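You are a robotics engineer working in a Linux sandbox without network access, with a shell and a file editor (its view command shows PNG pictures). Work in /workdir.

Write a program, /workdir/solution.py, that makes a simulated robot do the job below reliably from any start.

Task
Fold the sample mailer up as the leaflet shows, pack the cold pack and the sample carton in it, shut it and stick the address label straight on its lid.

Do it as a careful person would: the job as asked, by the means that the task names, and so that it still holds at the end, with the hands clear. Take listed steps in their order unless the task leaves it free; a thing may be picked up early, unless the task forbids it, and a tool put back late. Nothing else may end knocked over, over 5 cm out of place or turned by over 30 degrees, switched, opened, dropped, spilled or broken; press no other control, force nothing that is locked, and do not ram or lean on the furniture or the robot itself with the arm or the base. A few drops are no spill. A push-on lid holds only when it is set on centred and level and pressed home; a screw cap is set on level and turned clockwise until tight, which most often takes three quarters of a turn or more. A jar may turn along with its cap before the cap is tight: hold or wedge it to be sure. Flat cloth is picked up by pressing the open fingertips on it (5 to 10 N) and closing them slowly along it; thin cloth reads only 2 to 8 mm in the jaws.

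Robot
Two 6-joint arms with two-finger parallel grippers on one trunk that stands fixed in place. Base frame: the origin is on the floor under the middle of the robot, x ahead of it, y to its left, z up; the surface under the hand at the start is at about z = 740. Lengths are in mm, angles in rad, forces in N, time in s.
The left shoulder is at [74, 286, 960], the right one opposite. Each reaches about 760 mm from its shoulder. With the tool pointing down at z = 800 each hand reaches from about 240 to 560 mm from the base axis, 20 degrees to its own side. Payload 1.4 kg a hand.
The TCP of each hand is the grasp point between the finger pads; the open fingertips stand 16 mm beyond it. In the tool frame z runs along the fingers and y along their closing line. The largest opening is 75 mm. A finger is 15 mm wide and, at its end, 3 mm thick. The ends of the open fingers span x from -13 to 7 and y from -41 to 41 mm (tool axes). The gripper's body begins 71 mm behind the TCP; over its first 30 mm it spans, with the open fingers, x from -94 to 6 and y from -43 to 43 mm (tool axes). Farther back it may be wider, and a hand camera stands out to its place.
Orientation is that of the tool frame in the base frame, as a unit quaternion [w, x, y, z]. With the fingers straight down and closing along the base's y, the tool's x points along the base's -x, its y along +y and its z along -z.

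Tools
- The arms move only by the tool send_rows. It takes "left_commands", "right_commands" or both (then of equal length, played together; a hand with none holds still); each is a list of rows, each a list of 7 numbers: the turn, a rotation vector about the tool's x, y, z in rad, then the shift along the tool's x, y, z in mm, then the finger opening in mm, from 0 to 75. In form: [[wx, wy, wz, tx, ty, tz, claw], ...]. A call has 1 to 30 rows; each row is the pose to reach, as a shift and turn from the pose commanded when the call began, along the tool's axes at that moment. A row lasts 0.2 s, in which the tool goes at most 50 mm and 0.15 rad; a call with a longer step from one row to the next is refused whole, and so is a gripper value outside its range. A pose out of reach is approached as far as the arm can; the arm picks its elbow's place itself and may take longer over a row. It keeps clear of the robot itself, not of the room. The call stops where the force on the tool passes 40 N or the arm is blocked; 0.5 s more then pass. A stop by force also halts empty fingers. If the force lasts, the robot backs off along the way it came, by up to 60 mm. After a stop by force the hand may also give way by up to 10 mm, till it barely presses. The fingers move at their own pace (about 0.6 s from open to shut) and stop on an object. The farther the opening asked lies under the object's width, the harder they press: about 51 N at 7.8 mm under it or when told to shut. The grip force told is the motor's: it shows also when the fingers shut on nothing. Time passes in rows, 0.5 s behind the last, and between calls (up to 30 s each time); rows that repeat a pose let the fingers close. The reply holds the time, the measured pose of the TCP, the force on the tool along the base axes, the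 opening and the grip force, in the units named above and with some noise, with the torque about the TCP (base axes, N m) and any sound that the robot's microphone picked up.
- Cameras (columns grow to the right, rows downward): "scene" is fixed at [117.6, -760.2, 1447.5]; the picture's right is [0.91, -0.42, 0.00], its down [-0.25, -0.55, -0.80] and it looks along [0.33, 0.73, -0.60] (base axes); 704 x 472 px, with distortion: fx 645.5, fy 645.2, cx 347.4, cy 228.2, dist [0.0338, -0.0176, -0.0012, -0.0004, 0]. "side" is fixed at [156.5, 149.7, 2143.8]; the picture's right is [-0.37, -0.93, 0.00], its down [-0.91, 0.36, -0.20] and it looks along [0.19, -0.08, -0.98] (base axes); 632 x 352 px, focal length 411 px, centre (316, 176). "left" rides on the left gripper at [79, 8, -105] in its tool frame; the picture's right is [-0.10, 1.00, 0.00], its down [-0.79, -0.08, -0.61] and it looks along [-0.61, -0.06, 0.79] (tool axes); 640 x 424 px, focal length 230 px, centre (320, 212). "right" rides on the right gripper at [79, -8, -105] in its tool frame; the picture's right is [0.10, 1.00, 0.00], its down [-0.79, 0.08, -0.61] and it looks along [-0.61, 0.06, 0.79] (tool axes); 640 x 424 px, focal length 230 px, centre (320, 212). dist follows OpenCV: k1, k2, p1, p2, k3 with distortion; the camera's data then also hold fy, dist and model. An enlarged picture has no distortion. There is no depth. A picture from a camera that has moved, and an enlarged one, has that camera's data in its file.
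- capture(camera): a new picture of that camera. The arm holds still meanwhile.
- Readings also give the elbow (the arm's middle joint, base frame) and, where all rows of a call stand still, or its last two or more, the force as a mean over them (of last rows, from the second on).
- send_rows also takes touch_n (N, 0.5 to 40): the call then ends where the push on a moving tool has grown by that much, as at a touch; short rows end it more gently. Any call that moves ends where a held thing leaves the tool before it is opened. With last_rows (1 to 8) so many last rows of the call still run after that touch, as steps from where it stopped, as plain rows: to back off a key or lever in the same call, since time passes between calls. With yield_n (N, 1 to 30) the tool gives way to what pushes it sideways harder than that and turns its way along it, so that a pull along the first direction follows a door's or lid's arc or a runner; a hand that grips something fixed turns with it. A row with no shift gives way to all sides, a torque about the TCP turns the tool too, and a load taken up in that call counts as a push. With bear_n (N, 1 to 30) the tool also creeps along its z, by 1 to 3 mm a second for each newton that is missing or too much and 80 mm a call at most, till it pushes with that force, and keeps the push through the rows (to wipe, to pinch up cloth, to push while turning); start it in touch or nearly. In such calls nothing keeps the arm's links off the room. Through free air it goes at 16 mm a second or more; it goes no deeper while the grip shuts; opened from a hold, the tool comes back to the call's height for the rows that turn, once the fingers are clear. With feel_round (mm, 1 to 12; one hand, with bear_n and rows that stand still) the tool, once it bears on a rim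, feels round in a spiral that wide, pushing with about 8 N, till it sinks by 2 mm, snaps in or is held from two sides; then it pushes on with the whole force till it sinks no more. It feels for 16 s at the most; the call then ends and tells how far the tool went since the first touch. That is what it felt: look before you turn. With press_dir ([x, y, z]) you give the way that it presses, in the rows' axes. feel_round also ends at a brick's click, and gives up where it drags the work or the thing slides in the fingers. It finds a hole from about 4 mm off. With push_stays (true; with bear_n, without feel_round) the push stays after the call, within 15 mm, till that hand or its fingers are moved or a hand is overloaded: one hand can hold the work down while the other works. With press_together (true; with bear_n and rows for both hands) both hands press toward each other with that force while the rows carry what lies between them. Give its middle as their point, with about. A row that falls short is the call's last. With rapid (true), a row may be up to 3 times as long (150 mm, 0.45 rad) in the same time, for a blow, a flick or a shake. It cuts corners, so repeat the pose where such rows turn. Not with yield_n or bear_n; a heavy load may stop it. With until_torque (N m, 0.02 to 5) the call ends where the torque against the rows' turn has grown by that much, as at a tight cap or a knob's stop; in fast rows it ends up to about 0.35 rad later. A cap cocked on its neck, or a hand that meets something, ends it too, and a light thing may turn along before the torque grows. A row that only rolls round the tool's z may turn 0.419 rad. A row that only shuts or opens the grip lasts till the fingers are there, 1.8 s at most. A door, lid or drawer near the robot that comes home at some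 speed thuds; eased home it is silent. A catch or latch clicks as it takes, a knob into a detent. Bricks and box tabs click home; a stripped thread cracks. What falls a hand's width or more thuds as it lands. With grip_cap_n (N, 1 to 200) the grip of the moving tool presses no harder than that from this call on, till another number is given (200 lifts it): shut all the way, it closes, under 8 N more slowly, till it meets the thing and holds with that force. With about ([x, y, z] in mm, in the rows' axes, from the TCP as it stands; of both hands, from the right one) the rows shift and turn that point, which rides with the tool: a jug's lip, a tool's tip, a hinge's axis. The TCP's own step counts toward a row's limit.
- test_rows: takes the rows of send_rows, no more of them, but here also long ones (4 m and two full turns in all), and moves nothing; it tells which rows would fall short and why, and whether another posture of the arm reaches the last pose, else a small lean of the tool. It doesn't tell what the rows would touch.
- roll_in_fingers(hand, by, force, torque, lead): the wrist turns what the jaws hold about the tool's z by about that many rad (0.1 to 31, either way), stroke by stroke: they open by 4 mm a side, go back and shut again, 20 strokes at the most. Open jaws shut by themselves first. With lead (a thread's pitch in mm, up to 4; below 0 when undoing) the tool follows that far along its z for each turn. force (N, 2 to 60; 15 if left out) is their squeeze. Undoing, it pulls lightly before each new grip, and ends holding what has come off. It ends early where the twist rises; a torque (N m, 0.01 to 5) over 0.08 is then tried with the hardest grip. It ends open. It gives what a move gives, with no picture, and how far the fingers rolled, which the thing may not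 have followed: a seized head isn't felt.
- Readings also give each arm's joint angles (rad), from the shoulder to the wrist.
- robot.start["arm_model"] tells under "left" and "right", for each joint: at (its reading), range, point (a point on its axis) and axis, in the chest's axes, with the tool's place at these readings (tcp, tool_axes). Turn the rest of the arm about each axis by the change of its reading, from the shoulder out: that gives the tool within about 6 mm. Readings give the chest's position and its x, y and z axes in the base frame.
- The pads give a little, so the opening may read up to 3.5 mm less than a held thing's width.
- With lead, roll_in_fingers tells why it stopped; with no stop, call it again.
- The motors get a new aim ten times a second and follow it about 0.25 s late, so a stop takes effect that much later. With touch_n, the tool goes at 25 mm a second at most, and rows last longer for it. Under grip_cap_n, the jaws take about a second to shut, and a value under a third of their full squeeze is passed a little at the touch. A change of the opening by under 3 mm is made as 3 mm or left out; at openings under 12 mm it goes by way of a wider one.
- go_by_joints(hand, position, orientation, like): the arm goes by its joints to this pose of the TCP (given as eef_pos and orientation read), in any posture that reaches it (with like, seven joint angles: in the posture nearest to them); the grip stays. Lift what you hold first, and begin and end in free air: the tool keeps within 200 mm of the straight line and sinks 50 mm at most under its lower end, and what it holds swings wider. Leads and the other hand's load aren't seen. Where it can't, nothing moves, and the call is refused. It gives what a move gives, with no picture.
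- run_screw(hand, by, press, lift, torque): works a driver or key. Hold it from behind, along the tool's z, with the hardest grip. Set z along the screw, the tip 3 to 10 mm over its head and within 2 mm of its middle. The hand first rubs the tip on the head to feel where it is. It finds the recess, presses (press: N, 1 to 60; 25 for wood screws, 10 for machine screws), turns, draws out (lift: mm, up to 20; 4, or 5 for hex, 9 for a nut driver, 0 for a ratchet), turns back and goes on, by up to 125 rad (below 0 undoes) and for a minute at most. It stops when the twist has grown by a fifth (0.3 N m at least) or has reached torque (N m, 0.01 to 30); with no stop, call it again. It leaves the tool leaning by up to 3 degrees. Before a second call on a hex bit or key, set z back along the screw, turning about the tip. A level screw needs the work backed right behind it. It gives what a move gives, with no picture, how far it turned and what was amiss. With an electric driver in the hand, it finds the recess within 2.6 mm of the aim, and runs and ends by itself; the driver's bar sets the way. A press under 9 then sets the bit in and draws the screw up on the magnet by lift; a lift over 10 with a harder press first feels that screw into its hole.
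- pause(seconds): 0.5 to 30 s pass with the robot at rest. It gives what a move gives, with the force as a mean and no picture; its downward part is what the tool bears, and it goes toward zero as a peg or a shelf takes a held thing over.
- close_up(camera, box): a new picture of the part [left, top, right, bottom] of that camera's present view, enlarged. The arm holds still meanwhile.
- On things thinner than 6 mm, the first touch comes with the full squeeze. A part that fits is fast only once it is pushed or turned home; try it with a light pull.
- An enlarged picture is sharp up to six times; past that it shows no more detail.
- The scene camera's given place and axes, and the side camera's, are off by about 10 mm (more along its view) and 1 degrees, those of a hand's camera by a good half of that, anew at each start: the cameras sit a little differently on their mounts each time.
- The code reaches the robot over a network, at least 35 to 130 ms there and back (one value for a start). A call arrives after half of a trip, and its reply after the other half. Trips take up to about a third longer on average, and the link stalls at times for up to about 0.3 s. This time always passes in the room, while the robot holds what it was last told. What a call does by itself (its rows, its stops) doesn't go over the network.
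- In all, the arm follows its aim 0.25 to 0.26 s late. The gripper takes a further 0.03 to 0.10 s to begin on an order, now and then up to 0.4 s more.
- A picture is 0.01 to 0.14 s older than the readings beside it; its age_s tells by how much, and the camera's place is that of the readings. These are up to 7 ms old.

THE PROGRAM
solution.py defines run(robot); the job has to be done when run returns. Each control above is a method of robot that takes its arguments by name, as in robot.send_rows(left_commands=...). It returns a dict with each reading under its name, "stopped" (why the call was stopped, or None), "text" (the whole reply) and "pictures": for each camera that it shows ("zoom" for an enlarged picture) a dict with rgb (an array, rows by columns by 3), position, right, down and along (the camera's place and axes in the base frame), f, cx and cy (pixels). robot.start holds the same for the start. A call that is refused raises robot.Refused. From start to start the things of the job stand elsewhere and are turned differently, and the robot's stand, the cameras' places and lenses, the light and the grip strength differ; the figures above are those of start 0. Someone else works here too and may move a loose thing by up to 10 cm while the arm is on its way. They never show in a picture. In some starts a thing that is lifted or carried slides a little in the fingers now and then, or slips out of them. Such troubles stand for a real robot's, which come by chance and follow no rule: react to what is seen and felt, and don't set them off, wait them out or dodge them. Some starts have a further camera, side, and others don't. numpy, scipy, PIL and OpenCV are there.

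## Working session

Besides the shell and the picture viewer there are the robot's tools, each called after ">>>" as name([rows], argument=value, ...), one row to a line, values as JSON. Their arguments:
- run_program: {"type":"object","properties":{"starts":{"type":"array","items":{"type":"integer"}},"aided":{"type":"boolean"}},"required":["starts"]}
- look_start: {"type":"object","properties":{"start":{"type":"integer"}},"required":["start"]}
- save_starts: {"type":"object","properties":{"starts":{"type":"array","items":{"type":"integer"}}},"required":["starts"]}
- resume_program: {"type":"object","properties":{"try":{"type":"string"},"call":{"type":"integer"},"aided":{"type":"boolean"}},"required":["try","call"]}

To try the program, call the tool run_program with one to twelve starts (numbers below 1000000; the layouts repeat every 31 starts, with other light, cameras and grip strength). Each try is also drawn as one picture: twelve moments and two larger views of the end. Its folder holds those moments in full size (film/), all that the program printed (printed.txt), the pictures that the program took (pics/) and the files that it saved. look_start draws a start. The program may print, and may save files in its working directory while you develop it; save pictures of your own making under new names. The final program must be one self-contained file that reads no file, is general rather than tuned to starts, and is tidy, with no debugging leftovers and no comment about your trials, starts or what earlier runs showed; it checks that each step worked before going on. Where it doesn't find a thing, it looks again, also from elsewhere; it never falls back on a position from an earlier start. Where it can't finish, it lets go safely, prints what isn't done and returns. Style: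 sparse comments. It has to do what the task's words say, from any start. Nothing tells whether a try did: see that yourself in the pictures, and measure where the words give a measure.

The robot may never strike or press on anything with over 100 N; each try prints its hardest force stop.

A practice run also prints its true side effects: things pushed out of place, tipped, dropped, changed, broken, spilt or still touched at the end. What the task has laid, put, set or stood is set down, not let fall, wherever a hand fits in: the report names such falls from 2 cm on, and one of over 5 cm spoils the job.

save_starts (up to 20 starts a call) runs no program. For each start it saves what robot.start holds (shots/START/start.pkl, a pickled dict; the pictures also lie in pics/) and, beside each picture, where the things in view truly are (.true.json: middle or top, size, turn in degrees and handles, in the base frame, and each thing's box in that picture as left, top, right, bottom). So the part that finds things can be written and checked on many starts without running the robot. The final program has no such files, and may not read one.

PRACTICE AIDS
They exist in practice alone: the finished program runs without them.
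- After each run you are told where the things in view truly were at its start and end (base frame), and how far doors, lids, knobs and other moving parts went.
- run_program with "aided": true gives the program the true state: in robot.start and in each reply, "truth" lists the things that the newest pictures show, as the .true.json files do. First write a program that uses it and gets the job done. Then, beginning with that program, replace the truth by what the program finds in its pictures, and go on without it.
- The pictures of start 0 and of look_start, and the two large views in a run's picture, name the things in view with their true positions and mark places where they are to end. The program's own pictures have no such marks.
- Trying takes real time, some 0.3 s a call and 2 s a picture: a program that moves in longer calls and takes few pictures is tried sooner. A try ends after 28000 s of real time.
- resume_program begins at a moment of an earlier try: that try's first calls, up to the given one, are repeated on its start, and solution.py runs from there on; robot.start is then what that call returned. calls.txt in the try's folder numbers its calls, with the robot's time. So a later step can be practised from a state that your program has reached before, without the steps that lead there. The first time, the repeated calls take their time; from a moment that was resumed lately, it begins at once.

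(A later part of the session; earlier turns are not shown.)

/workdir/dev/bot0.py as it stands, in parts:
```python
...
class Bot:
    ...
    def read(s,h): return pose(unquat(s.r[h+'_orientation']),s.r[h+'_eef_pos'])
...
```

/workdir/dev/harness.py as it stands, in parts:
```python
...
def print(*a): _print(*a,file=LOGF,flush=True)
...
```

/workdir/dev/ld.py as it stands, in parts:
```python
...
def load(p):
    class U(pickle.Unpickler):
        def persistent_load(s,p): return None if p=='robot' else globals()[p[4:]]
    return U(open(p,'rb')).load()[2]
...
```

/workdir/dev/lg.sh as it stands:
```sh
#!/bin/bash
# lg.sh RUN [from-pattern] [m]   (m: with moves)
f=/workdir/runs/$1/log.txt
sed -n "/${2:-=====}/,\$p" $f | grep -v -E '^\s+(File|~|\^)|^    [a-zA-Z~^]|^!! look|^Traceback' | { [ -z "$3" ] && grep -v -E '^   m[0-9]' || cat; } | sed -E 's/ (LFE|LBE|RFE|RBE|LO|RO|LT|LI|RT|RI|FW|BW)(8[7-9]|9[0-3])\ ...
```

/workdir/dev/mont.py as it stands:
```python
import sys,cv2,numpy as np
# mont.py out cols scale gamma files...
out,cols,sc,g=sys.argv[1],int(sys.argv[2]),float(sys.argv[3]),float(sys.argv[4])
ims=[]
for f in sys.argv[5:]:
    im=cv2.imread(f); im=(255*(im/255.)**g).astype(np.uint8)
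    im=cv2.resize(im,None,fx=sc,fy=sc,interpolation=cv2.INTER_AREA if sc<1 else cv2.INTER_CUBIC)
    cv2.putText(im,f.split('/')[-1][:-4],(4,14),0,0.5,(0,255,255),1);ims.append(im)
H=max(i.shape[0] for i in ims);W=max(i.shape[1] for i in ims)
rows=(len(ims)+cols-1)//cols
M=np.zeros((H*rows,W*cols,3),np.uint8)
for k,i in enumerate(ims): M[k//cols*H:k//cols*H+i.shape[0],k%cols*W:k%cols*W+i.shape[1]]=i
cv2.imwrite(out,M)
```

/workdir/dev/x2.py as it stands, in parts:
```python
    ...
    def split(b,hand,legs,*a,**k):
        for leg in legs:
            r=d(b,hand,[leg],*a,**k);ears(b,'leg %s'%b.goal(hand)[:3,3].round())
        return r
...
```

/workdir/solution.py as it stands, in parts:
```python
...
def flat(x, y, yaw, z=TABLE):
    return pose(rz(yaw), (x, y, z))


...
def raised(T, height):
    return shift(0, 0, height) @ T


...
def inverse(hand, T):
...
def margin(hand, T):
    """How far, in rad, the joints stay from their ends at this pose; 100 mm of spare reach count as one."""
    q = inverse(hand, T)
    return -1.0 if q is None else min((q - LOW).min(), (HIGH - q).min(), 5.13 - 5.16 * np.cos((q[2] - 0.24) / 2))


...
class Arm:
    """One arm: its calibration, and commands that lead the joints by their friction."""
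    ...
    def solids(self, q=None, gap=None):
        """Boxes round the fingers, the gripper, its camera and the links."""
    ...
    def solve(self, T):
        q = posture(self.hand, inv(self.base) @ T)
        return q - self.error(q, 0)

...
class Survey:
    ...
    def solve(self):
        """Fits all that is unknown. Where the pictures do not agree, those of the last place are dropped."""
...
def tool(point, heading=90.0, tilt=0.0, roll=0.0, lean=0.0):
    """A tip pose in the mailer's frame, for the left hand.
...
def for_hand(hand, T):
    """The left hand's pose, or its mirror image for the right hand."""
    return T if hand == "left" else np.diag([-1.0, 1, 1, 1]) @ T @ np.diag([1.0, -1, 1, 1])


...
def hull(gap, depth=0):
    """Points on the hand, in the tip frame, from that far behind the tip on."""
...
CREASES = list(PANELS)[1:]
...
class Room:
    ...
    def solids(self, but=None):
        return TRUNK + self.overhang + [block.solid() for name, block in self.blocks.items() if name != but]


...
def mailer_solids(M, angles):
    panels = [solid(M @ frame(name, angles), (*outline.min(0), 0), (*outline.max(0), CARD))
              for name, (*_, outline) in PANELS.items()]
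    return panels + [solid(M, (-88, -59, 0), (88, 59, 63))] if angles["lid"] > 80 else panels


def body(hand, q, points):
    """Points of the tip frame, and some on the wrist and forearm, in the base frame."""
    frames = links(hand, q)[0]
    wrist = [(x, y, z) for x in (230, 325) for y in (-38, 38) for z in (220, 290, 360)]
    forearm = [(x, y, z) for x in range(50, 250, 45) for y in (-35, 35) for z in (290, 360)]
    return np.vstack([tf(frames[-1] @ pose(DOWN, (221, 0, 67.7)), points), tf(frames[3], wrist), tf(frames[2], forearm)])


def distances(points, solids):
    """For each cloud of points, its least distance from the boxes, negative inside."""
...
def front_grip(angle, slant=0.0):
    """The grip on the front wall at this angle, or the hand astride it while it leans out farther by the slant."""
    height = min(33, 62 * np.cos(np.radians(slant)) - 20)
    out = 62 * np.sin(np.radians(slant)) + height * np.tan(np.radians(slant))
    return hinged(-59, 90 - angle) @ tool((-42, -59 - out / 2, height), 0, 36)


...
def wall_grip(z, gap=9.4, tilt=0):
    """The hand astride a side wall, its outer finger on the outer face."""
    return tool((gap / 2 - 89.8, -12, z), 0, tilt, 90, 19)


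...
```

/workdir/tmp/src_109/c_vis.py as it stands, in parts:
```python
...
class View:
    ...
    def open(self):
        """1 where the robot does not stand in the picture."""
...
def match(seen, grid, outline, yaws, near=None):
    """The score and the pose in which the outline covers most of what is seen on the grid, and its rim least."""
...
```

```bash
cd /workdir && grep -l "press_top \['heard" runs/*/log.txt; dev/lg.sh 097_start1 "> roll_side_left" m | head -70; cat > dev/t_press.py <<'EOF'
import sys
sys.path.insert(0,'/workdir')
from solution import *
M=flat(420,20,-90)
for name,H in (('front',front_grip(90.5)),('wall',wall_grip(12))):
  a=Arm('right');a.q=a.solve(M@for_hand('right',H));a.gap=3
  for tilt in (0,6,12,18):
    for h in (45,0):
      T=M@raised(tool((-82.5,-2,67),0,tilt,0,12),h)
      q=inverse('left',T)
      print(name,tilt,h,'margin %.2f'%margin('left',T),'dist %.0f'%distances(body('left',q,hull(0)),a.solids()),'lid %.0f'%distances(body('left',q,hull(0,16)),mailer_solids(M,{**dict.fromkeys(CREASES,0),'back':90})[3:5]))
  T=M@wall_grip(18);print(name,'grip dist %.0f'%distances(body('left',inverse('left',T),hull(9)),a.solids()))
EOF
python dev/t_press.py
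```

```text
runs/094_start9/log.txt
> roll_side_left 374
> stand_back_left 374
 m375 stand_back l [-85 -29 105] lag [-3 0 1] F [0 0 0] g32 dq [13 -20 7 -10 27 26] 
 m376 stand_back l [-85 32 32] lag [-4 0 -1] F [0 0 0] g32 dq [-10 20 -27 -9 -19 -10] 
 m377 stand_back l [-85 32 32] lag [-3 -3 -3] F [0 0 0] g3 dq [-5 19 -19 -11 -23 -5] 
 m378 stand_back l [-85 22 18] lag [-2 -2 -6] F [0 -2 -5] g3 dq [11 63 34 91 -41 10] 
 m379 stand_back l [-85 -39 90] lag [-5 -2 -2] F [0 0 0] g32 dq [10 -22 18 26 20 15] 
 m380 lookout l [-101 -7 215] lag [-2 1 -2] F [0 0 0] g60 dq [-8 19 -22 17 -19 -16] 
 look 384 stand_back share 0.79 moved (0.8 0.7 -0.4) err (-0.2 0.3 0.1) | BW80 LFE97 RFE96
 m385 roll_side l [-235 -12 51] lag [-1 0 0] F [0 0 0] g0 dq [-9 15 13 -16 -24 17] 
 m386 roll_side r [-46 -60 39] lag [0 -1 0] F [0 0 0] g3 dq [-13 -21 10 -19 -36 -14] 
 m387 roll_side l [-195 -12 6] lag [6 -2 3] F [0 0 0] g0 dq [23 -28 15 -15 -1 25] 
 m388 roll_side r [-41 -60 33] lag [4 -3 1] F [0 0 -12] g3 dq [12 74 18 83 76 22] 
 look 392 roll_side share 0.78 moved (2.3 3.9 -0.1) err (-1.1 1.1 0.2) | BW80 LFE97 LO11 LT7 LI6 RFE95
 m393 roll_side l [-150 -12 80] lag [-2 1 0] F [1 0 0] g0 dq [16 -27 13 -21 4 24] 
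 m394 roll_side l [-89 -12 94] lag [-3 1 1] F [1 0 0] g0 dq [15 -31 -17 12 9 23] 
 m395 roll_side l [-106 -12 80] lag [-1 0 0] F [2 0 -1] g44 dq [-6 19 14 -13 -39 -11] 
 m396 roll_side l [-78 -12 64] lag [2 1 2] F [1 0 -3] g44 dq [22 28 -16 27 21 17] 
 m397 roll_side l [-77 -12 44] lag [-4 -1 -3] F [-2 0 -3] g44 dq [7 38 -11 57 64 3] 
 m398 roll_side l [-68 -12 18] lag [0 0 -1] F [0 0 -2] g44 dq [12 35 -23 24 6 15] 
 m399 roll_side l [-85 -12 18] lag [-1 0 0] F [0 0 0] g9 dq [-6 -27 13 -15 -20 -14] 
> seat_tabs 399 left
 m400 seat_tabs l [-85 -12 18] lag [0 0 0] F [0 0 0] g9 dq [-4 -27 11 -14 -18 -13] 
 m401 seat_tabs l [-85 -12 6] lag [1 0 -11] F [0 0 -14] g9 dq [-3 113 56 -23 -30 -7] 
 m402 seat_tabs l [-85 -12 22] lag [-4 0 1] F [0 0 0] g18 dq [-3 -31 -19 23 5 -6] 
 m403 seat_tabs l [-85 -12 22] lag [0 0 1] F [0 0 0] g8 dq [1 -31 -19 15 -4 -2] 
 m404 seat_tabs l [-85 -12 22] lag [-1 0 0] F [0 0 0] g9 dq [-1 -29 -19 15 -6 -4] 
 m405 seat_tabs l [-85 -12 6] lag [0 2 3] F [0 0 -14] g9 dq [0 80 40 25 -16 -2] 
 m406 seat_tabs l [-85 -12 22] lag [-4 -4 0] F [0 0 0] g17 dq [1 -29 -21 36 3 -1] 
 m407 seat_tabs l [-85 -12 22] lag [-1 -3 0] F [0 0 0] g8 dq [1 -29 -21 29 -7 -1] 
 m408 seat_tabs l [-85 -12 22] lag [-2 -2 0] F [0 0 0] g9 dq [-1 -29 -19 25 -7 -1] 
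 m409 seat_tabs l [-85 -12 6] lag [2 -1 3] F [0 0 -19] g9 dq [4 99 55 43 -27 1] 
 m410 seat_tabs l [-85 -12 22] lag [-3 -2 1] F [0 0 0] g18 dq [3 -31 -21 32 7 3] 
 m411 seat_tabs l [-85 -12 22] lag [-1 -2 1] F [0 0 0] g9 dq [3 -31 -21 29 0 3] 
 m412 seat_tabs l [-85 -12 22] lag [-1 -2 1] F [0 0 0] g9 dq [3 -31 -21 27 -2 3] 
 m413 seat_tabs l [-85 -12 6] lag [2 1 4] F [0 0 -22] g9 dq [4 113 63 42 -23 2] 
 m414 seat_tabs l [-85 -12 22] lag [-1 -3 1] F [0 0 0] g17 dq [4 -31 -23 34 1 1] 
 m415 seat_tabs l [-85 -12 22] lag [-1 -3 1] F [0 0 0] g9 dq [4 -31 -21 30 0 1] 
 m416 seat_tabs l [-85 -12 22] lag [0 -2 2] F [0 0 -10] g9 dq [3 12 4 52 -11 2] 
 gaps 8.6 2.6
 m417 roll_side l [-85 -45 117] lag [-3 0 0] F [0 0 0] g44 dq [9 -26 -21 21 13 8] 
 m418 lookout l [-101 -7 215] lag [-1 0 0] F [0 0 0] g60 dq [-6 18 -23 17 -17 -13] 
 look 422 roll_side share 0.77 moved (-0.2 -1.0 0.0) err (-0.6 0.2 -0.0) | BW83 RFE95
 look 426 roll_side share 0.81 moved (0.0 0.1 -0.1) err (-0.6 0.4 -0.1) | BW83 RFE95
!! failed roll_side_left gaps 60.5 2.6 BW83 LO51 LT42 LI68 RFE94
> roll_side_left 426
> stand_back_left 426
 m427 stand_back l [-85 -37 96] lag [-4 2 1] F [0 0 0] g33 dq [6 -24 14 -16 20 16] 
 m428 stand_back l [-85 24 23] lag [0 -35 -38] F [0 0 0] g33 dq [9 65 3 47 -89 18] 
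 m429 stand_back l [-85 -37 96] lag [-4 -2 -1] F [0 0 0] g33 dq [7 -24 14 34 11 11] 
 m430 lookout l [-101 -7 215] lag [-2 -1 -2] F [0 0 0] g60 dq [-10 20 -19 19 -22 -18] 
 look 434 stand_back share 0.76 moved (4.1 16.4 -3.5) err (-0.2 -0.0 0.1) | BW85 RFE95
!! miss stand_back_left something is in the left hand's way
> stand_back_left 434
 m435 stand_back l [-85 -37 96] lag [-1 2 1] F [0 0 0] g33 dq [13 -22 15 -25 25 20] 
 m436 stand_back l [-85 24 23] lag [14 -21 -30] F [0 0 0] g33 dq [5 71 -15 2 -109 27] 
 m437 stand_back l [-85 -37 96] lag [0 -3 -2] F [0 0 0] g33 dq [13 -20 11 34 8 18] 
 m438 lookout l [-101 -7 215] lag [1 0 0] F [0 0 0] g60 dq [-5 19 -17 16 -21 -15] 
 look 442 stand_back share 0.58 moved (-0.3 0.1 0.0) err (-1.0 -0.0 -0.2) | RFE95
!! miss stand_back_left something is in the left hand's way
> stand_back_left 442
 m443 stand_back l [-85 -37 96] lag [0 2 2] F [0 0 0] g33 dq [12 -23 5 -14 23 24] 
 m444 stand_back l [-85 24 23] lag [15 -13 -26] F [0 0 0] g34 dq [3 76 -19 -26 -100 34] 
 m445 stand_back l [-85 -37 96] lag [-2 -6 -5] F [0 0 0] g33 dq [12 -23 25 21 10 16] 
 m446 lookout l [-101 -7 215] lag [-1 1 0] F [0 0 0] g60 dq [-10 23 -22 20 -24 -16] 
 look 450 stand_back share 0.60 moved (0.5 0.0 0.1) err (-0.5 -0.0 -0.1) | RFE95 | off BW-7
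!! miss stand_back_left something is in the left hand's way
<run_path>.Trouble: the back wall leans out too far

 snap end 451 (0.5 0.0 0.1) RFE95
front 0 45 margin 0.72 dist 21 lid 27
front 0 0 margin 0.87 dist 2 lid 23
front 6 45 margin 0.80 dist 33 lid 27
front 6 0 margin 0.96 dist 10 lid 22
front 12 45 margin 0.88 dist 45 lid 27
front 12 0 margin 1.05 dist 20 lid 22
front 18 45 margin 0.96 dist 58 lid 27
front 18 0 margin 1.07 dist 32 lid 27
front grip dist 37
wall 0 45 margin 0.72 dist 4 lid 27
wall 0 0 margin 0.87 dist -4 lid 23
wall 6 45 margin 0.80 dist 20 lid 27
wall 6 0 margin 0.96 dist 12 lid 22
wall 12 45 margin 0.88 dist 32 lid 27
wall 12 0 margin 1.05 dist 28 lid 22
wall 18 45 margin 0.96 dist 43 lid 27
wall 18 0 margin 1.07 dist 37 lid 27
wall grip dist 36
```

```bash
cd /workdir && cat > dev/t_seat.py <<'EOF'
import re,glob,os,sys
for d in sorted(sum([glob.glob('runs/'+p+'_start*') for p in sys.argv[1:]],[])):
    if not os.path.exists(d+'/log.txt'): continue
    L=open(d+'/log.txt').read().split('\n');o=''
    for i,l in enumerate(L):
        if l.startswith('> seat_tabs'):
            lk=[x for x in L[:i] if x.startswith('  look')][-1];bw=re.search(r'BW(\d+)',lk);fw=re.search(r'FW(\d+)',lk);err=re.search(r'err (\([^)]*\))',lk)
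            j=next(k for k in range(i,len(L)) if 'gaps' in L[k]);seg=L[i:j]
            n=sum(bool(re.match(r'   m\d+ seat_tabs',x)) for x in seg)
            lags=[re.search(r'lag \[([^]]*)\]',x)[1].split()[2] for x in seg if re.search(r'-12 +6\]',x)]
            cl=[x.split(']')[-1].strip() for x in seg if 'heard' in x]
            o+=' | %s n%d BW%s FW%s %s lag %s %s'%(l.split()[-1][0],n,bw and bw[1],fw and fw[1],err and err[1],','.join(lags),cl)
    if o: print(d[5:],o)
EOF
python dev/t_seat.py 097 099 100 103 107
```

```text
097_start1  | l n17 BW80 FW90 (-1.1 1.1 0.2) lag -11,3,3,4 []
097_start13  | l n15 BW80 FW90 (0.8 -0.5 -0.0) lag 3,3,4,4,3 ['click, click'] | r n3 BW88 FW90 (0.5 -0.2 -0.2) lag 6,5 ['click, click']
097_start20  | l n3 BW82 FW90 (0.2 -0.5 0.2) lag 3,3 ['click, click'] | r n3 BW88 FW90 (-1.0 -0.5 -0.0) lag 3,3 ['click, click']
097_start9  | l n7 BW82 FW90 (0.5 1.3 0.8) lag -7,6,5 ['click, click'] | r n3 BW88 FW90 (-0.0 -0.1 0.4) lag 6,5 ['click, click']
099_start1  | l n3 BW83 FW90 (-0.4 0.9 0.2) lag 3,3 ['click, click'] | r n3 BW88 FW90 (-0.9 0.7 0.1) lag 5,5 ['click, click']
099_start13  | l n3 BW86 FW90 (-1.4 -1.7 0.0) lag 3,3 ['click, click'] | r n3 BW88 FW90 (-1.2 -0.3 -0.1) lag 5,5 ['click, click']
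099_start20  | l n3 BW83 FW89 (0.7 -1.0 0.0) lag 3,2 ['click, click'] | r n7 BW88 FW89 (-0.5 -0.6 0.1) lag -9,6,5 ['click, click']
099_start9  | l n3 BW84 FW90 (1.6 -1.2 -0.2) lag 6,4 ['click, click'] | r n3 BW88 FW90 (-0.1 -1.4 -0.3) lag 7,6 ['click, click']
100_start38  | l n3 BW83 FW90 (0.2 -0.5 0.0) lag 4,4 ['click, click'] | r n3 BW88 FW90 (-0.6 -0.4 0.1) lag 4,4 ['click, click']
100_start39  | l n7 BW87 FW91 (-0.2 -0.1 -0.1) lag -11,5,4 ['click, click'] | r n3 BW88 FW90 (-0.9 0.0 0.0) lag 4,4 ['click, click']
100_start46  | l n3 BW84 FW89 (1.3 -0.7 -0.2) lag 2,2 ['click, click'] | r n3 BW88 FW90 (-1.1 -0.1 -0.2) lag 5,4 ['click, click']
100_start53  | l n3 BW85 FW90 (0.2 -0.0 -0.0) lag 5,4 ['click, click'] | r n3 BW88 FW90 (-0.8 0.2 -0.1) lag 6,6 ['click, click']
100_start59  | l n7 BW82 FW90 (1.1 -0.9 0.1) lag -9,5,4 ['click, click'] | r n3 BW88 FW90 (0.0 0.3 -0.0) lag 5,4 ['click, click']
100_start60  | l n3 BW83 FW91 (-0.4 -0.5 0.1) lag 4,4 ['click, click'] | r n7 BW88 FW90 (-0.6 -0.8 0.2) lag -10,3,2 ['click, click']
103_start62  | l n3 BW86 FW90 (0.4 -0.4 -0.0) lag 2,2 ['click, click'] | r n3 BW88 FW90 (-0.6 -0.4 0.1) lag 4,3 ['click, click']
103_start64  | l n3 BW84 FW90 (-0.3 0.3 0.2) lag 4,4 ['click, click'] | r n3 BW88 FW90 (-1.1 0.2 -0.1) lag 5,5 ['click, click']
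103_start65  | l n3 BW84 FW89 (0.2 -0.3 0.0) lag 4,3 ['click, click'] | r n3 BW88 FW90 (-1.3 -0.0 0.1) lag  ['click, click']
103_start66  | l n7 BW82 FW89 (0.6 -0.7 0.0) lag -10,3,3 ['click, click'] | r n3 BW88 FW89 (-0.5 0.1 -0.1) lag 3,3 ['click, click']
103_start68  | l n3 BW82 FW90 (-0.2 -0.6 -0.1) lag 5,4 ['click, click'] | r n3 BW88 FW90 (-0.6 -0.4 -0.2) lag 6,5 ['click, click']
103_start71  | l n3 BW83 FW91 (0.5 -1.1 0.1) lag 6,5 ['click, click'] | r n7 BW88 FW91 (-1.0 -1.0 -0.2) lag -10,5,4 ['click, click']
103_start72  | l n3 BW85 FW89 (0.3 -0.6 0.3) lag 5,5 ['click, click'] | r n7 BW88 FW89 (-0.7 -1.0 0.1) lag -11,4,4 ['click, click']
103_start73  | l n3 BW87 FW89 (0.8 -1.7 -0.1) lag 1,1 ['click, click'] | r n3 BW88 FW90 (-0.9 -0.2 0.0) lag 6,5 ['click, click']
103_start74  | l n3 BW82 FW90 (-0.9 -1.1 0.0) lag 5,4 ['click, click'] | r n3 BW88 FW90 (-0.5 -0.5 0.0) lag 3,3 ['click, click']
103_start80  | l n3 BW84 FW90 (1.3 -1.1 -0.6) lag 3,3 ['click, click'] | r n3 BW88 FW90 (-0.7 -0.7 -0.3) lag 5,4 ['click, click']
103_start83  | l n3 BW83 FW90 (-0.5 -1.6 0.2) lag 2,2 ['click, click'] | r n3 BW88 FW90 (-1.3 -1.3 -0.0) lag 2,2 ['click, click']
103_start88  | l n7 BW86 FW89 (-0.9 0.1 0.1) lag -12,4,3 ['click, click'] | r n3 BW88 FW89 (-2.1 -0.1 0.1) lag 6,5 ['click, click']
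107_start34  | l n3 BW83 FW89 (-0.9 -0.6 -0.3) lag 4,4 ['click, click'] | r n3 BW88 FW90 (-1.9 -0.9 -0.2) lag 0,0 ['click, click']
107_start36  | l n7 BW82 FW90 (1.1 -1.3 0.4) lag -10,5,4 ['click, click'] | r n3 BW88 FW90 (-0.6 -0.4 -0.5) lag 5,4 ['click, click']
107_start40  | l n7 BW85 FW91 (0.2 -0.8 0.1) lag -9,5,5 ['click, click'] | r n7 BW88 FW91 (-0.8 -0.6 -0.0) lag -10,6,5 ['click, click']
107_start45  | l n3 BW86 FW90 (-0.1 -0.7 0.1) lag 3,2 ['click, click'] | r n3 BW88 FW90 (-1.0 -0.3 -0.0) lag 3,3 ['click, click']
107_start47  | l n3 BW82 FW89 (-0.5 0.1 0.0) lag 6,6 ['click, click'] | r n3 BW88 FW89 (-1.0 -0.0 0.2) lag 5,4 ['click, click']
107_start48  | l n7 BW84 FW90 (-0.2 0.2 0.4) lag -12,4,4 ['click, click'] | r n3 BW88 FW90 (-1.0 -0.6 0.1) lag 3,2 ['click, click']
107_start50  | l n7 BW82 FW90 (1.1 -0.4 -0.4) lag -11,5,5 ['click, click'] | r n3 BW88 FW90 (-0.2 0.6 -0.0) lag 4,4 ['click, click']
107_start54  | l n7 BW84 FW90 (0.1 -0.1 0.3) lag -11,4,4 ['click, click'] | r n3 BW88 FW90 (-1.4 -0.3 0.1) lag 6,4 ['click, click']
107_start55  | l n7 BW82 FW90 (-0.8 -0.3 -0.3) lag -8,6,5 ['click, click'] | r n3 BW88 FW90 (-0.3 -0.1 -0.1) lag 4,4 ['click, click']
107_start56  | l n3 BW82 FW89 (0.6 -0.6 -0.3) lag 2,1 ['click, click'] | r n7 BW88 FW89 (-1.5 -0.0 -0.2) lag -11,6,4 ['click, click']
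107_start58  | l n7 BW81 FW90 (-0.0 -0.1 -0.0) lag -10,4,4 ['click, click'] | r n3 BW88 FW90 (-0.8 0.5 -0.0) lag 4,3 ['click, click']
107_start61  | l n3 BW84 FW91 (-0.4 -0.5 0.2) lag 5,4 ['click, click'] | r n3 BW88 FW90 (-0.9 -0.0 -0.0) lag 4,4 ['click, click']
```

```bash
cd /workdir && cat > dev/t_bw.py <<'EOF'
import re,glob,os,sys,pickle
sys.path.insert(0,'/workdir')
from solution import *
for d in sorted(sum([glob.glob('runs/'+p+'_start*') for p in sys.argv[1:]],[])):
    o=''
    for f in sorted(glob.glob(d+'/look*.pkl')):
        V,M0,A0,loose,far,TM,TA,st,M,A,share=pickle.load(open(f,'rb'))
        if 'stand_back' in st and 'lies' not in st: o+=' [%.1f/%.1f]'%(TA.get('back',-1),A['back'])
        elif o=='' and 'fold_ear' in st and 'lies' not in st: last=TA.get('back',-1)
    if o: print(d[5:],'%.0f'%last,o)
EOF
python dev/t_bw.py 097 099 100 103 107
```

```text
097_start1 66  [80.0/80.2] [85.3/82.7] [87.1/82.7] [89.2/82.7]
097_start13 67  [80.4/80.3]
097_start20 65  [81.8/81.9]
097_start9 66  [81.5/80.3]
099_start1 66  [82.6/83.0]
099_start13 69  [79.1/79.0] [85.8/85.5]
099_start20 65  [82.7/82.9]
099_start9 65  [79.4/78.9] [84.4/82.1]
100_start38 65  [79.8/79.9] [83.4/83.4]
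100_start39 66  [81.3/81.5] [88.1/88.3]
100_start46 65  [84.6/84.8]
100_start53 67  [80.9/81.3] [85.2/85.5]
100_start59 66  [76.8/77.6] [81.5/81.9]
100_start60 67  [80.9/80.9] [84.5/84.3]
103_start62 67  [80.7/81.0] [86.3/86.7]
103_start64 67  [80.7/80.3] [84.3/83.7]
103_start65 67  [78.9/78.5] [83.5/83.0]
103_start66 66  [79.6/79.5] [82.5/82.4]
103_start68 67  [82.3/82.7]
103_start71 66  [77.1/77.3] [82.9/83.4]
103_start72 67  [80.0/79.9] [82.0/80.4] [85.3/85.8]
103_start73 70  [81.4/81.2] [88.4/88.4]
103_start74 66  [82.5/82.9]
103_start80 65  [79.9/79.1] [84.6/83.8]
103_start83 65  [79.8/80.3] [82.9/83.3]
103_start88 65  [79.4/78.8] [86.1/85.7]
107_start34 67  [82.9/83.3]
107_start36 66  [82.5/82.7]
107_start40 65  [79.8/80.3] [84.9/85.5]
107_start45 67  [81.1/80.8] [85.9/86.0]
107_start47 66  [81.9/81.6]
107_start48 67  [80.7/81.2] [83.7/83.5]
107_start50 65  [81.9/81.8]
107_start54 68  [84.3/85.0]
107_start55 66  [77.6/77.9] [81.8/82.2]
107_start56 66  [81.5/82.0]
107_start58 67  [81.2/81.8]
107_start61 67  [84.1/84.9]
```

```bash
cd /workdir && P=runs/109_start128/pics; sed -n 330,412p runs/109_start128/calls.txt | awk '{printf "%s:%s:%s ", $1,$2,substr($4,1,2)}'; python dev/mont.py tmp/m1.png 3 0.8 0.7 $P/420_zoom.png $P/436_zoom.png $P/451_zoom.png $P/422_zoom.png $P/438_zoom.png $P/453_zoom.png $P/461_zoom.png $P/463_zoom.png $P/472_zoom.png
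```

```text
330:636.0:se 331:638.6:se 332:640.6:se 333:642.2:se 334:643.6:se 335:646.6:se 336:647.4:se 337:650.4:se 338:653.9:se 339:654.0:cl 340:654.1:cl 341:654.2:cl 342:654.2:cl 343:660.1:se 344:662.2:se 345:664.8:se 346:667.0:se 347:668.4:se 348:669.7:se 349:672.3:se 350:673.1:se 351:676.1:se 352:681.0:se 353:681.1:cl 354:681.2:cl 355:681.2:cl 356:681.3:cl 357:686.3:se 358:688.5:se 359:690.3:se 360:691.5:se 361:695.2:se 362:697.3:se 363:697.4:cl 364:697.5:cl 365:697.5:cl 366:697.6:cl 367:704.9:se 368:707.3:se 369:708.3:se 370:709.3:se 371:710.3:se 372:712.0:se 373:717.4:se 374:717.4:cl 375:717.5:cl 376:717.6:cl 377:717.7:cl 378:720.6:se 379:724.8:se 380:727.0:se 381:729.8:se 382:731.8:se 383:733.4:se 384:734.8:se 385:737.8:se 386:738.6:se 387:741.6:se 388:746.1:se 389:746.2:cl 390:746.2:cl 391:746.3:cl 392:746.4:cl 393:751.9:se 394:753.9:se 395:756.3:se 396:758.5:se 397:759.8:se 398:761.2:se 399:763.8:se 400:764.7:se 401:767.7:se 402:772.6:se 403:772.6:cl 404:772.7:cl 405:772.8:cl 406:772.9:cl 407:779.1:se 408:782.1:se 409:784.6:se 410:790.2:se 411:794.0:se 412:797.7:se 
```

View /workdir/tmp/m1.png

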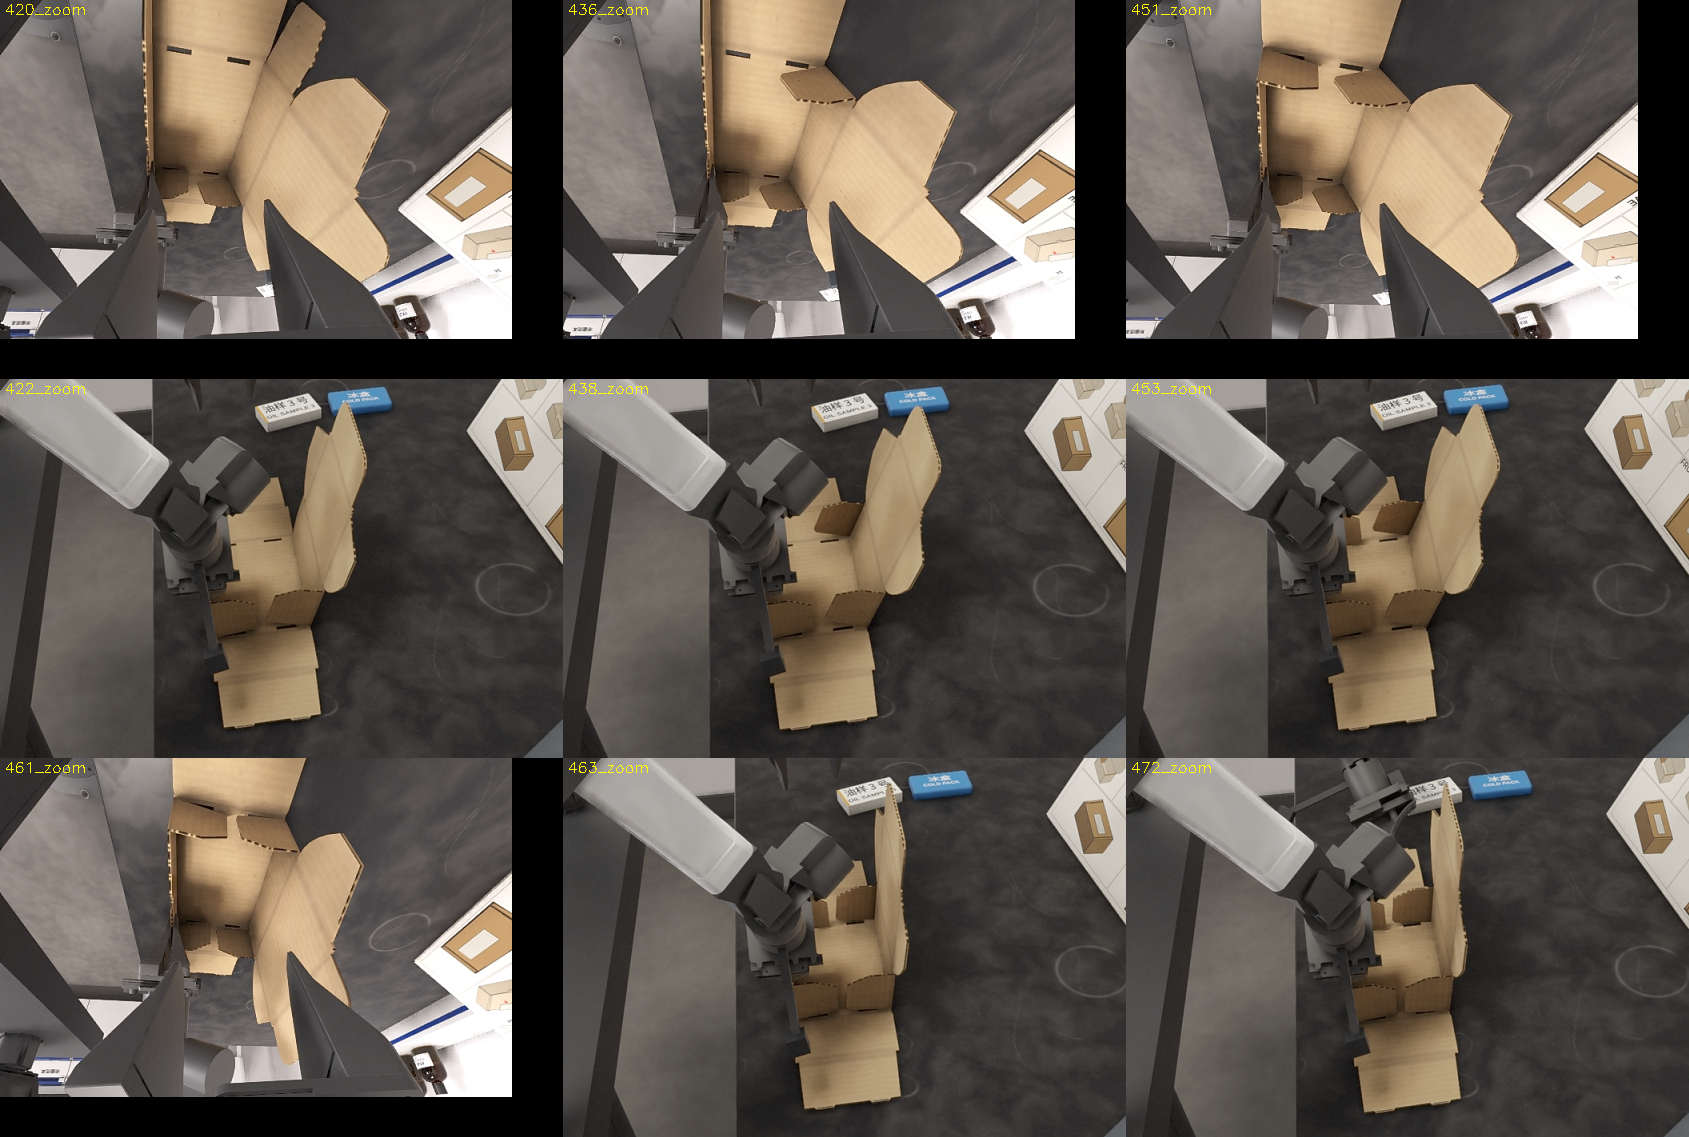

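```bash
cd /workdir && for d in runs/109_start* runs/108_start*; do echo $d $(tail -1 $d/calls.txt | cut -d' ' -f1-2) : $(grep go_by $d/calls.txt | awk '{printf "%s(%s) ", $1,$2}'); done; sed -n 1,260p src/h_setup.py
```

```text
runs/109_start110 720 1362.6 : 1(1.5) 2(3.0) 454(887.4) 468(912.0)
runs/109_start126 670 1279.6 : 1(1.4) 2(3.1) 230(489.0) 281(585.6) 401(811.2) 415(835.9)
runs/109_start128 483 920.7 : 1(1.1) 2(2.8) 462(891.4) 481(914.0)
runs/109_start131 734 1393.8 : 1(1.3) 2(3.2) 239(450.3) 258(486.4) 299(592.4) 350(690.2)
runs/109_start132 724 1407.0 : 1(1.5) 2(3.3) 84(190.3) 88(199.8) 298(611.6) 349(708.6) 469(942.0) 482(965.6)
runs/109_start133 721 1424.9 : 1(1.3) 2(3.1)
runs/109_start135 773 1474.1 : 1(1.1) 2(3.0) 442(881.1) 479(944.9) 485(957.9) 493(970.7) 544(1060.6) 609(1156.5)
runs/109_start144 721 1384.1 : 1(1.5) 2(3.3) 195(366.1) 205(384.6) 299(600.4) 350(699.5)
runs/109_start94 697 1308.1 : 1(1.0) 2(2.8) 438(848.6) 449(868.2)
runs/109_start96 745 1415.9 : 1(0.9) 2(2.4)
runs/109_start98 738 1375.3 : 1(1.0) 2(2.8) 295(582.4) 346(683.2) 436(864.6) 482(947.2)
runs/109_start99 642 1259.6 : 1(1.5) 2(3.1)
runs/108_start100 706 1334.7 : 1(1.1) 2(3.0) 288(571.3) 339(668.8) 449(873.0) 461(897.8)
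runs/108_start101 705 1344.2 : 1(1.4) 2(3.1) 273(556.0) 324(654.5) 442(883.7) 455(906.9)
runs/108_start102 740 1433.5 : 1(1.4) 2(3.2) 425(854.9) 452(899.1) 465(924.9) 701(1359.7)
runs/108_start104 762 1493.8 : 1(1.1) 2(3.0) 312(633.8) 377(761.9) 463(939.3) 499(1000.7) 513(1027.7)
runs/108_start105 718 1428.5 : 1(1.4) 2(3.2) 245(537.9) 296(638.6)
runs/108_start106 751 1412.9 : 1(1.2) 2(3.0) 255(484.7) 274(516.1) 449(885.9) 485(945.9) 498(969.6)
runs/108_start113 695 1328.7 : 1(1.3) 2(3.1) 238(487.1) 289(585.7) 369(740.5) 417(829.7)
runs/108_start115 635 1249.1 : 1(1.1) 2(2.9) 371(769.0) 383(792.7)
runs/108_start119 797 1463.8 : 1(1.1) 2(2.7) 483(916.3) 530(999.3)
runs/108_start93 693 1323.2 : 1(1.7) 2(3.2)
runs/108_start95 666 1290.9 : 1(1.4) 2(3.2)
runs/108_start97 707 1344.9 : 1(1.5) 2(3.3)


# ---------------------------------------------------------------- making ready

def calibrate(b, count):
    """Measures arms and cameras on the blank where it lies; tells whether it has lain still meanwhile."""
    b.survey.moved(b.M)
    b.survey.add_fixed()
    for hand in HANDS:
        b.survey.tour(hand, count, b.solids(hand))
        b.travel(hand, park(hand))
    b.survey.add_fixed()
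    if not b.survey.solve():
        return False
    b.M = b.survey.blank()
    return True


def views_of_table(b):
    views = [b.rig.look(name) for name in b.rig.mounts]
    for hand in HANDS:
        b.travel(hand, aimed((300, 130 * SIDE[hand], 910), -75 * SIDE[hand], 10), 60)
        views.append(b.rig.look(hand))
        b.travel(hand, park(hand))
    return views


@insisting("the flat mailer could not be found")
def find_mailer(b):
    b.M = search_blank(b.rig.lenses.values() if b.M is None else views_of_table(b))[1]
    return calibrate(b, 6)


def note(b, name, T):
    _, length, width, height = THINGS[name]
    place = flat(*T[:2, 3], wrap(yaw_of(T) + 90, 180) - 90)
    b.things[name] = raised(place, height)
    if name == LABEL:
        b.room.blocks["feeder"] = Block(place @ shift(0, 61, 0), (60, 59), height)
        b.room.overhang = [solid(b.things[name], (-47, -24, -3), (47, 22, 3))]
        b.room.under = solid(b.things[name], (-47, -24, -height), (47, 22, 0))
    else:
        b.room.blocks[name] = Block(place, (length / 2, width / 2), 2 * height)


def likely_places(b, hand, name, views):
    """Where to look for a thing: where it was last seen, round that, where other pictures show it, then all over."""
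    if name in b.things:
        last = b.things[name][:2, 3]
        yield from (last + out * unit(last - shoulder(hand)[:2]) for out in (0, -80, 80))
        b.travel(hand, park(hand))
        views = [b.rig.look(camera) for camera in b.rig.mounts]
    yield from (T[:2, 3] for T in (sighting(view, name) for view in views) if T is not None)
    yield from (vec(x, y * SIDE[hand]) for y in (330, 500, 160, 0) for x in (300, 450, 600))


def find(b, name, views=()):
    """Finds a loose thing and measures its pose from close by."""
    hand = "right" if name == LABEL else "left"
    for place in likely_places(b, hand, name, views):
        for _ in range(3):
            above = overlook(b.solids(hand), hand, vec(*place, TABLE + THINGS[name][3]), 110)
            if above is None:
                break
            b.travel(hand, above, 60)
            T = sighting(b.rig.look(hand), name)
            if T is None:
                break
            if np.linalg.norm(T[:2, 3] - place) < 45:
                return note(b, name, T)
            place = T[:2, 3]
    raise Trouble(f"the {name} could not be found")


def survey_room(b):
    for hand in HANDS:
        b.rig.jump(hand, park(hand))
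    find_mailer(b)
    views = views_of_table(b)
    clear, edge = find_leaflet(views)
    if clear > 0.15:
        b.room.blocks["leaflet"] = Block(edge @ shift(150, 0, 0), (150, 240), 260)
    clear, edge = find_table_edge(views)
    if clear > 0.1:
        b.room.edge = edge
    find(b, LABEL, views)
    b.travel("right", park("right"))
    for name in GOODS:
        find(b, name, views)


def rate_site(room, poses, mailer, M):
    """About 1 where the joints, the arms and the mailer all have ample room with the mailer at M, under 0 where not."""
    joints = (min(margin(hand, M @ T) for hand, T, _ in poses) - 0.05) / 0.25
    if joints < 0:
        return joints - 2
    arms = np.vstack([body(hand, inverse(hand, M @ T), hull(claw)) for hand, T, claw in poses])
    fixed = room.overhang + [block.solid() for name, block in room.blocks.items() if name not in GOODS]
    rates = np.minimum(1, [joints, distances(arms, fixed) / 28, distances(arms, TRUNK) / 25,
                           distances(mailer, fixed + [room.under]) / 18 + 0.2, room.inland(tf(M, (0, -85, 0))[:2]) / 20])
    return rates.min() + rates.mean() / 3 - abs(yaw_of(M) + 90) / 200


def slid(mailer, before, after):
    return np.vstack([tf(between(before, after, s), mailer) for s in (0.33, 0.67, 1)])


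def note_swept(b):
    """Notes what hands and mailer will sweep over near the table."""
    swept = []
    for (poses, mailer), before, site in zip(b.stages, b.sites[:1] + b.sites, b.sites):
        swept += [slid(mailer, before, site)] + [tf(site @ T, hull(claw)) for _, T, claw in poses]
    b.swept = np.vstack([points[points[:, 2] < TABLE + 32] for points in swept])


def best_site(rate):
    """The place that is rated highest, and its rating: a coarse search, then a climb from the best few."""
    grid = [flat(x, y, yaw) for x in range(350, 441, 30) for y in range(-60, 221, 40) for yaw in (-100, -90, -80)]
    tops = sorted(((rate(M), M) for M in grid), key=lambda option: -option[0])[:3]
    for size in (1, 1, 0.5, 0.5):
        steps = size * np.vstack([np.eye(3), -np.eye(3)]) * (15, 20, 6)
        tops = [best([(score, M)] + [(rate(P), P) for P in (flat(*(*M[:2, 3], yaw_of(M)) + step) for step in steps)])
                for score, M in tops]
    return best(tops)


def choose_sites(b):
    """Finds the best place for each stage of the job."""
    b.stages = Rehearsal([raise_walls, fold_ears, roll_sides, reach_inside, fold_flaps, shut_lid]).stages

    def rate(k, before, M):
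        return rate_site(b.room, b.stages[k][0], slid(b.stages[k][1], before, M), M) - apart(before, M)[0] / 1500

    b.sites = 2 * [best_site(lambda M: min(rate(0, M, M), rate(1, M, M)) + 0.2 * np.clip(rate(2, M, M), 0, 1))[1]]
    for k in range(2, len(b.stages)):
        here = b.sites[-1]
        b.sites.append(best([(rate(k, here, here) + 0.1, here), best_site(lambda M: rate(k, here, M))])[1])
    note_swept(b)


GRIP = tool((3, 0, -6), 0, 29)


def grasp(T, solids):
    """How easy the better grasp of a thing at T is, and the thing's pose turned to suit it."""
    turned = [T @ pose(rz(flip)) for flip in (0, 180)]
    return best((ease("left", [P @ GRIP, raised(P @ GRIP, 60)], solids, hull(75, 24)), P) for P in turned)


def free_spot(b, name):
    """The best move of a thing, in a straight line over the table, to where it is out of the way and easy to grasp."""
    T, block = b.things[name], b.room.blocks[name]
    rim = np.pad(edge_points([rectangle(-1, 1, -1, 1) * block.half], 10)[0], ((0, 0), (0, 1)))
    others = [beside for key, beside in b.room.blocks.items() if key != name]
    blank, options = mailer_points(b.M, b.angles), []
    for x in range(280, 640, 20):
        for y in np.arange(max(520, *(b.things[good][1, 3] for good in GOODS)), 180, -20):
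            move = shift(x - T[0, 3], y - T[1, 3], 0)
            way = [Block(between(block.place, move @ block.place, s), block.half, 0) for s in np.linspace(0.2, 1, 9)]
            rims = np.array([tf(step.place, rim) for step in way])
            passing = min(*(beside.beside(rims).min() for beside in others), *(step.beside(blank).min() for step in way))
            room = min(beside.beside(rims[-1]).min() for beside in others)
            if b.room.inland(rims[-1, :, :2]).min() > 15:
                easy, clear = grasp(move @ T, b.room.solids(name))[0], way[-1].beside(b.swept).min()
                options.append((200 * min(0.6, easy) + 6 * min(passing, 15) + 2 * min(room, 40) + 5 * min(clear, 30)
                                - np.linalg.norm(move[:3, 3]) / 8, move))
    return best(options)[1]


def slide(b, name, move):
    """Slides a thing over the table with the fingertips on its top."""
    top = b.things[name][:3, 3] + THINGS[name][3] * UP
    poses = [reaching("left", top + s * move[:3, 3], 0) for s in np.linspace(0, 1, 5)]
    push = (0.35 * unit(move[:3, 3]) - UP) * (12 if name == "cold pack" else 6)
    b.travel("left", raised(poses[0], 45), 0)
    b.rig.follow("left", [to(raised(poses[0], 10), 15, hold=2)], free=True)
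    b.rig.follow("left", [to(poses[0], 4), to(force=push * UP, hold=1), *[to(P, 8, push) for P in poses[1:]],
                          to(force=-2 * UP), to(), to(raised(poses[-1], 40), 15)])
    note(b, name, move @ b.things[name])
    find(b, name)


def well_placed(b, name):
    return b.room.blocks[name].beside(b.swept).min() > 14 and grasp(b.things[name], b.room.solids(name))[0] > 0.25


def clear_goods(b):
    """Slides the goods out of the way of the folding, and to where the hand can take them."""
    for name in 3 * sorted(GOODS, key=lambda good: -b.things[good][1, 3]):
        if not well_placed(b, name):
            move = free_spot(b, name)
            if np.linalg.norm(move[:3, 3]) > 12:
                slide(b, name, move)


@insisting("the flat mailer was lost from sight")
def locate_blank(b, hand):
    above = overlook(b.solids(hand), hand, tf(b.M, (0, 30, 0)))
    b.travel(hand, park(hand) if above is None else above, 60)
    view = b.rig.look(hand)
    found = find_blank(view, b.M)
    b.M = levelled(view.pose @ found[0]) if found else search_blank(views_of_table(b))[1]
    return found is not None


def drag(b, hand, poses):
    """Draws the fingertip along the table, pulling as hard as that takes."""
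    for A, B in zip(poses, poses[1:]):
        way = unit((B - A)[:3, 3])
        for _ in range(4):
            b.rig.follow(hand, [to(B, 9, b.pull * way - 2.5 * UP)])
            b.pull = np.clip(b.pull + 0.8 * b.rig.shortfall(hand) @ way, 0.5, 8)
            if (B - b.rig.tip(hand))[:3, 3] @ way < (2 if B is poses[-1] else 8):
                break


def push_blank(b):
    """Makes the first stroke of the best way to the site."""
    for seat, side, path in plan_strokes(b.room, b.M, b.sites[1]):
        hand, poses = stroke_poses(b.room, b.M, seat, side, path)
        if hand:
            break
    else:
        raise Trouble("the flat mailer cannot be pushed into place")
    b.travel(other(hand), park(other(hand)))
    b.travel(hand, poses[0], 0)
    b.rig.follow(hand, [to(raised(poses[1], 14), 20), to(poses[1], 5)], free=True)
    b.M = b.M @ flat(*path[-1, :2], np.degrees(path[-1, 2]), 0)
    b.rig.follow(hand, [to(force=-3.5 * UP)])
    drag(b, hand, poses[1:])
    clear = shift(*8 * b.M[:3, :2] @ side) @ poses[-1]
    b.rig.follow(hand, [to(clear, 8), to(raised(clear, 60), 20)])
    locate_blank(b, hand)


def on_site(b, within):
    distance, turn = apart(b.M, b.sites[1])
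    return distance < within and 160 * turn < within


def push_to_site(b):
    locate_blank(b, "left")
    for within in range(10, 40, 2):
        if not on_site(b, within):
            push_blank(b)
    b.sites[0] = b.M


@insisting("the flat mailer does not come into place", 4)
def place_blank(b):
    clear_goods(b)
    push_to_site(b)
    if not on_site(b, 45):
        return False
    note_swept(b)
    for name in GOODS:
        find(b, name)
    clear_goods(b)
    b.travel("left", park("left"))
    return calibrate(b, 2) and on_site(b, 50)
```

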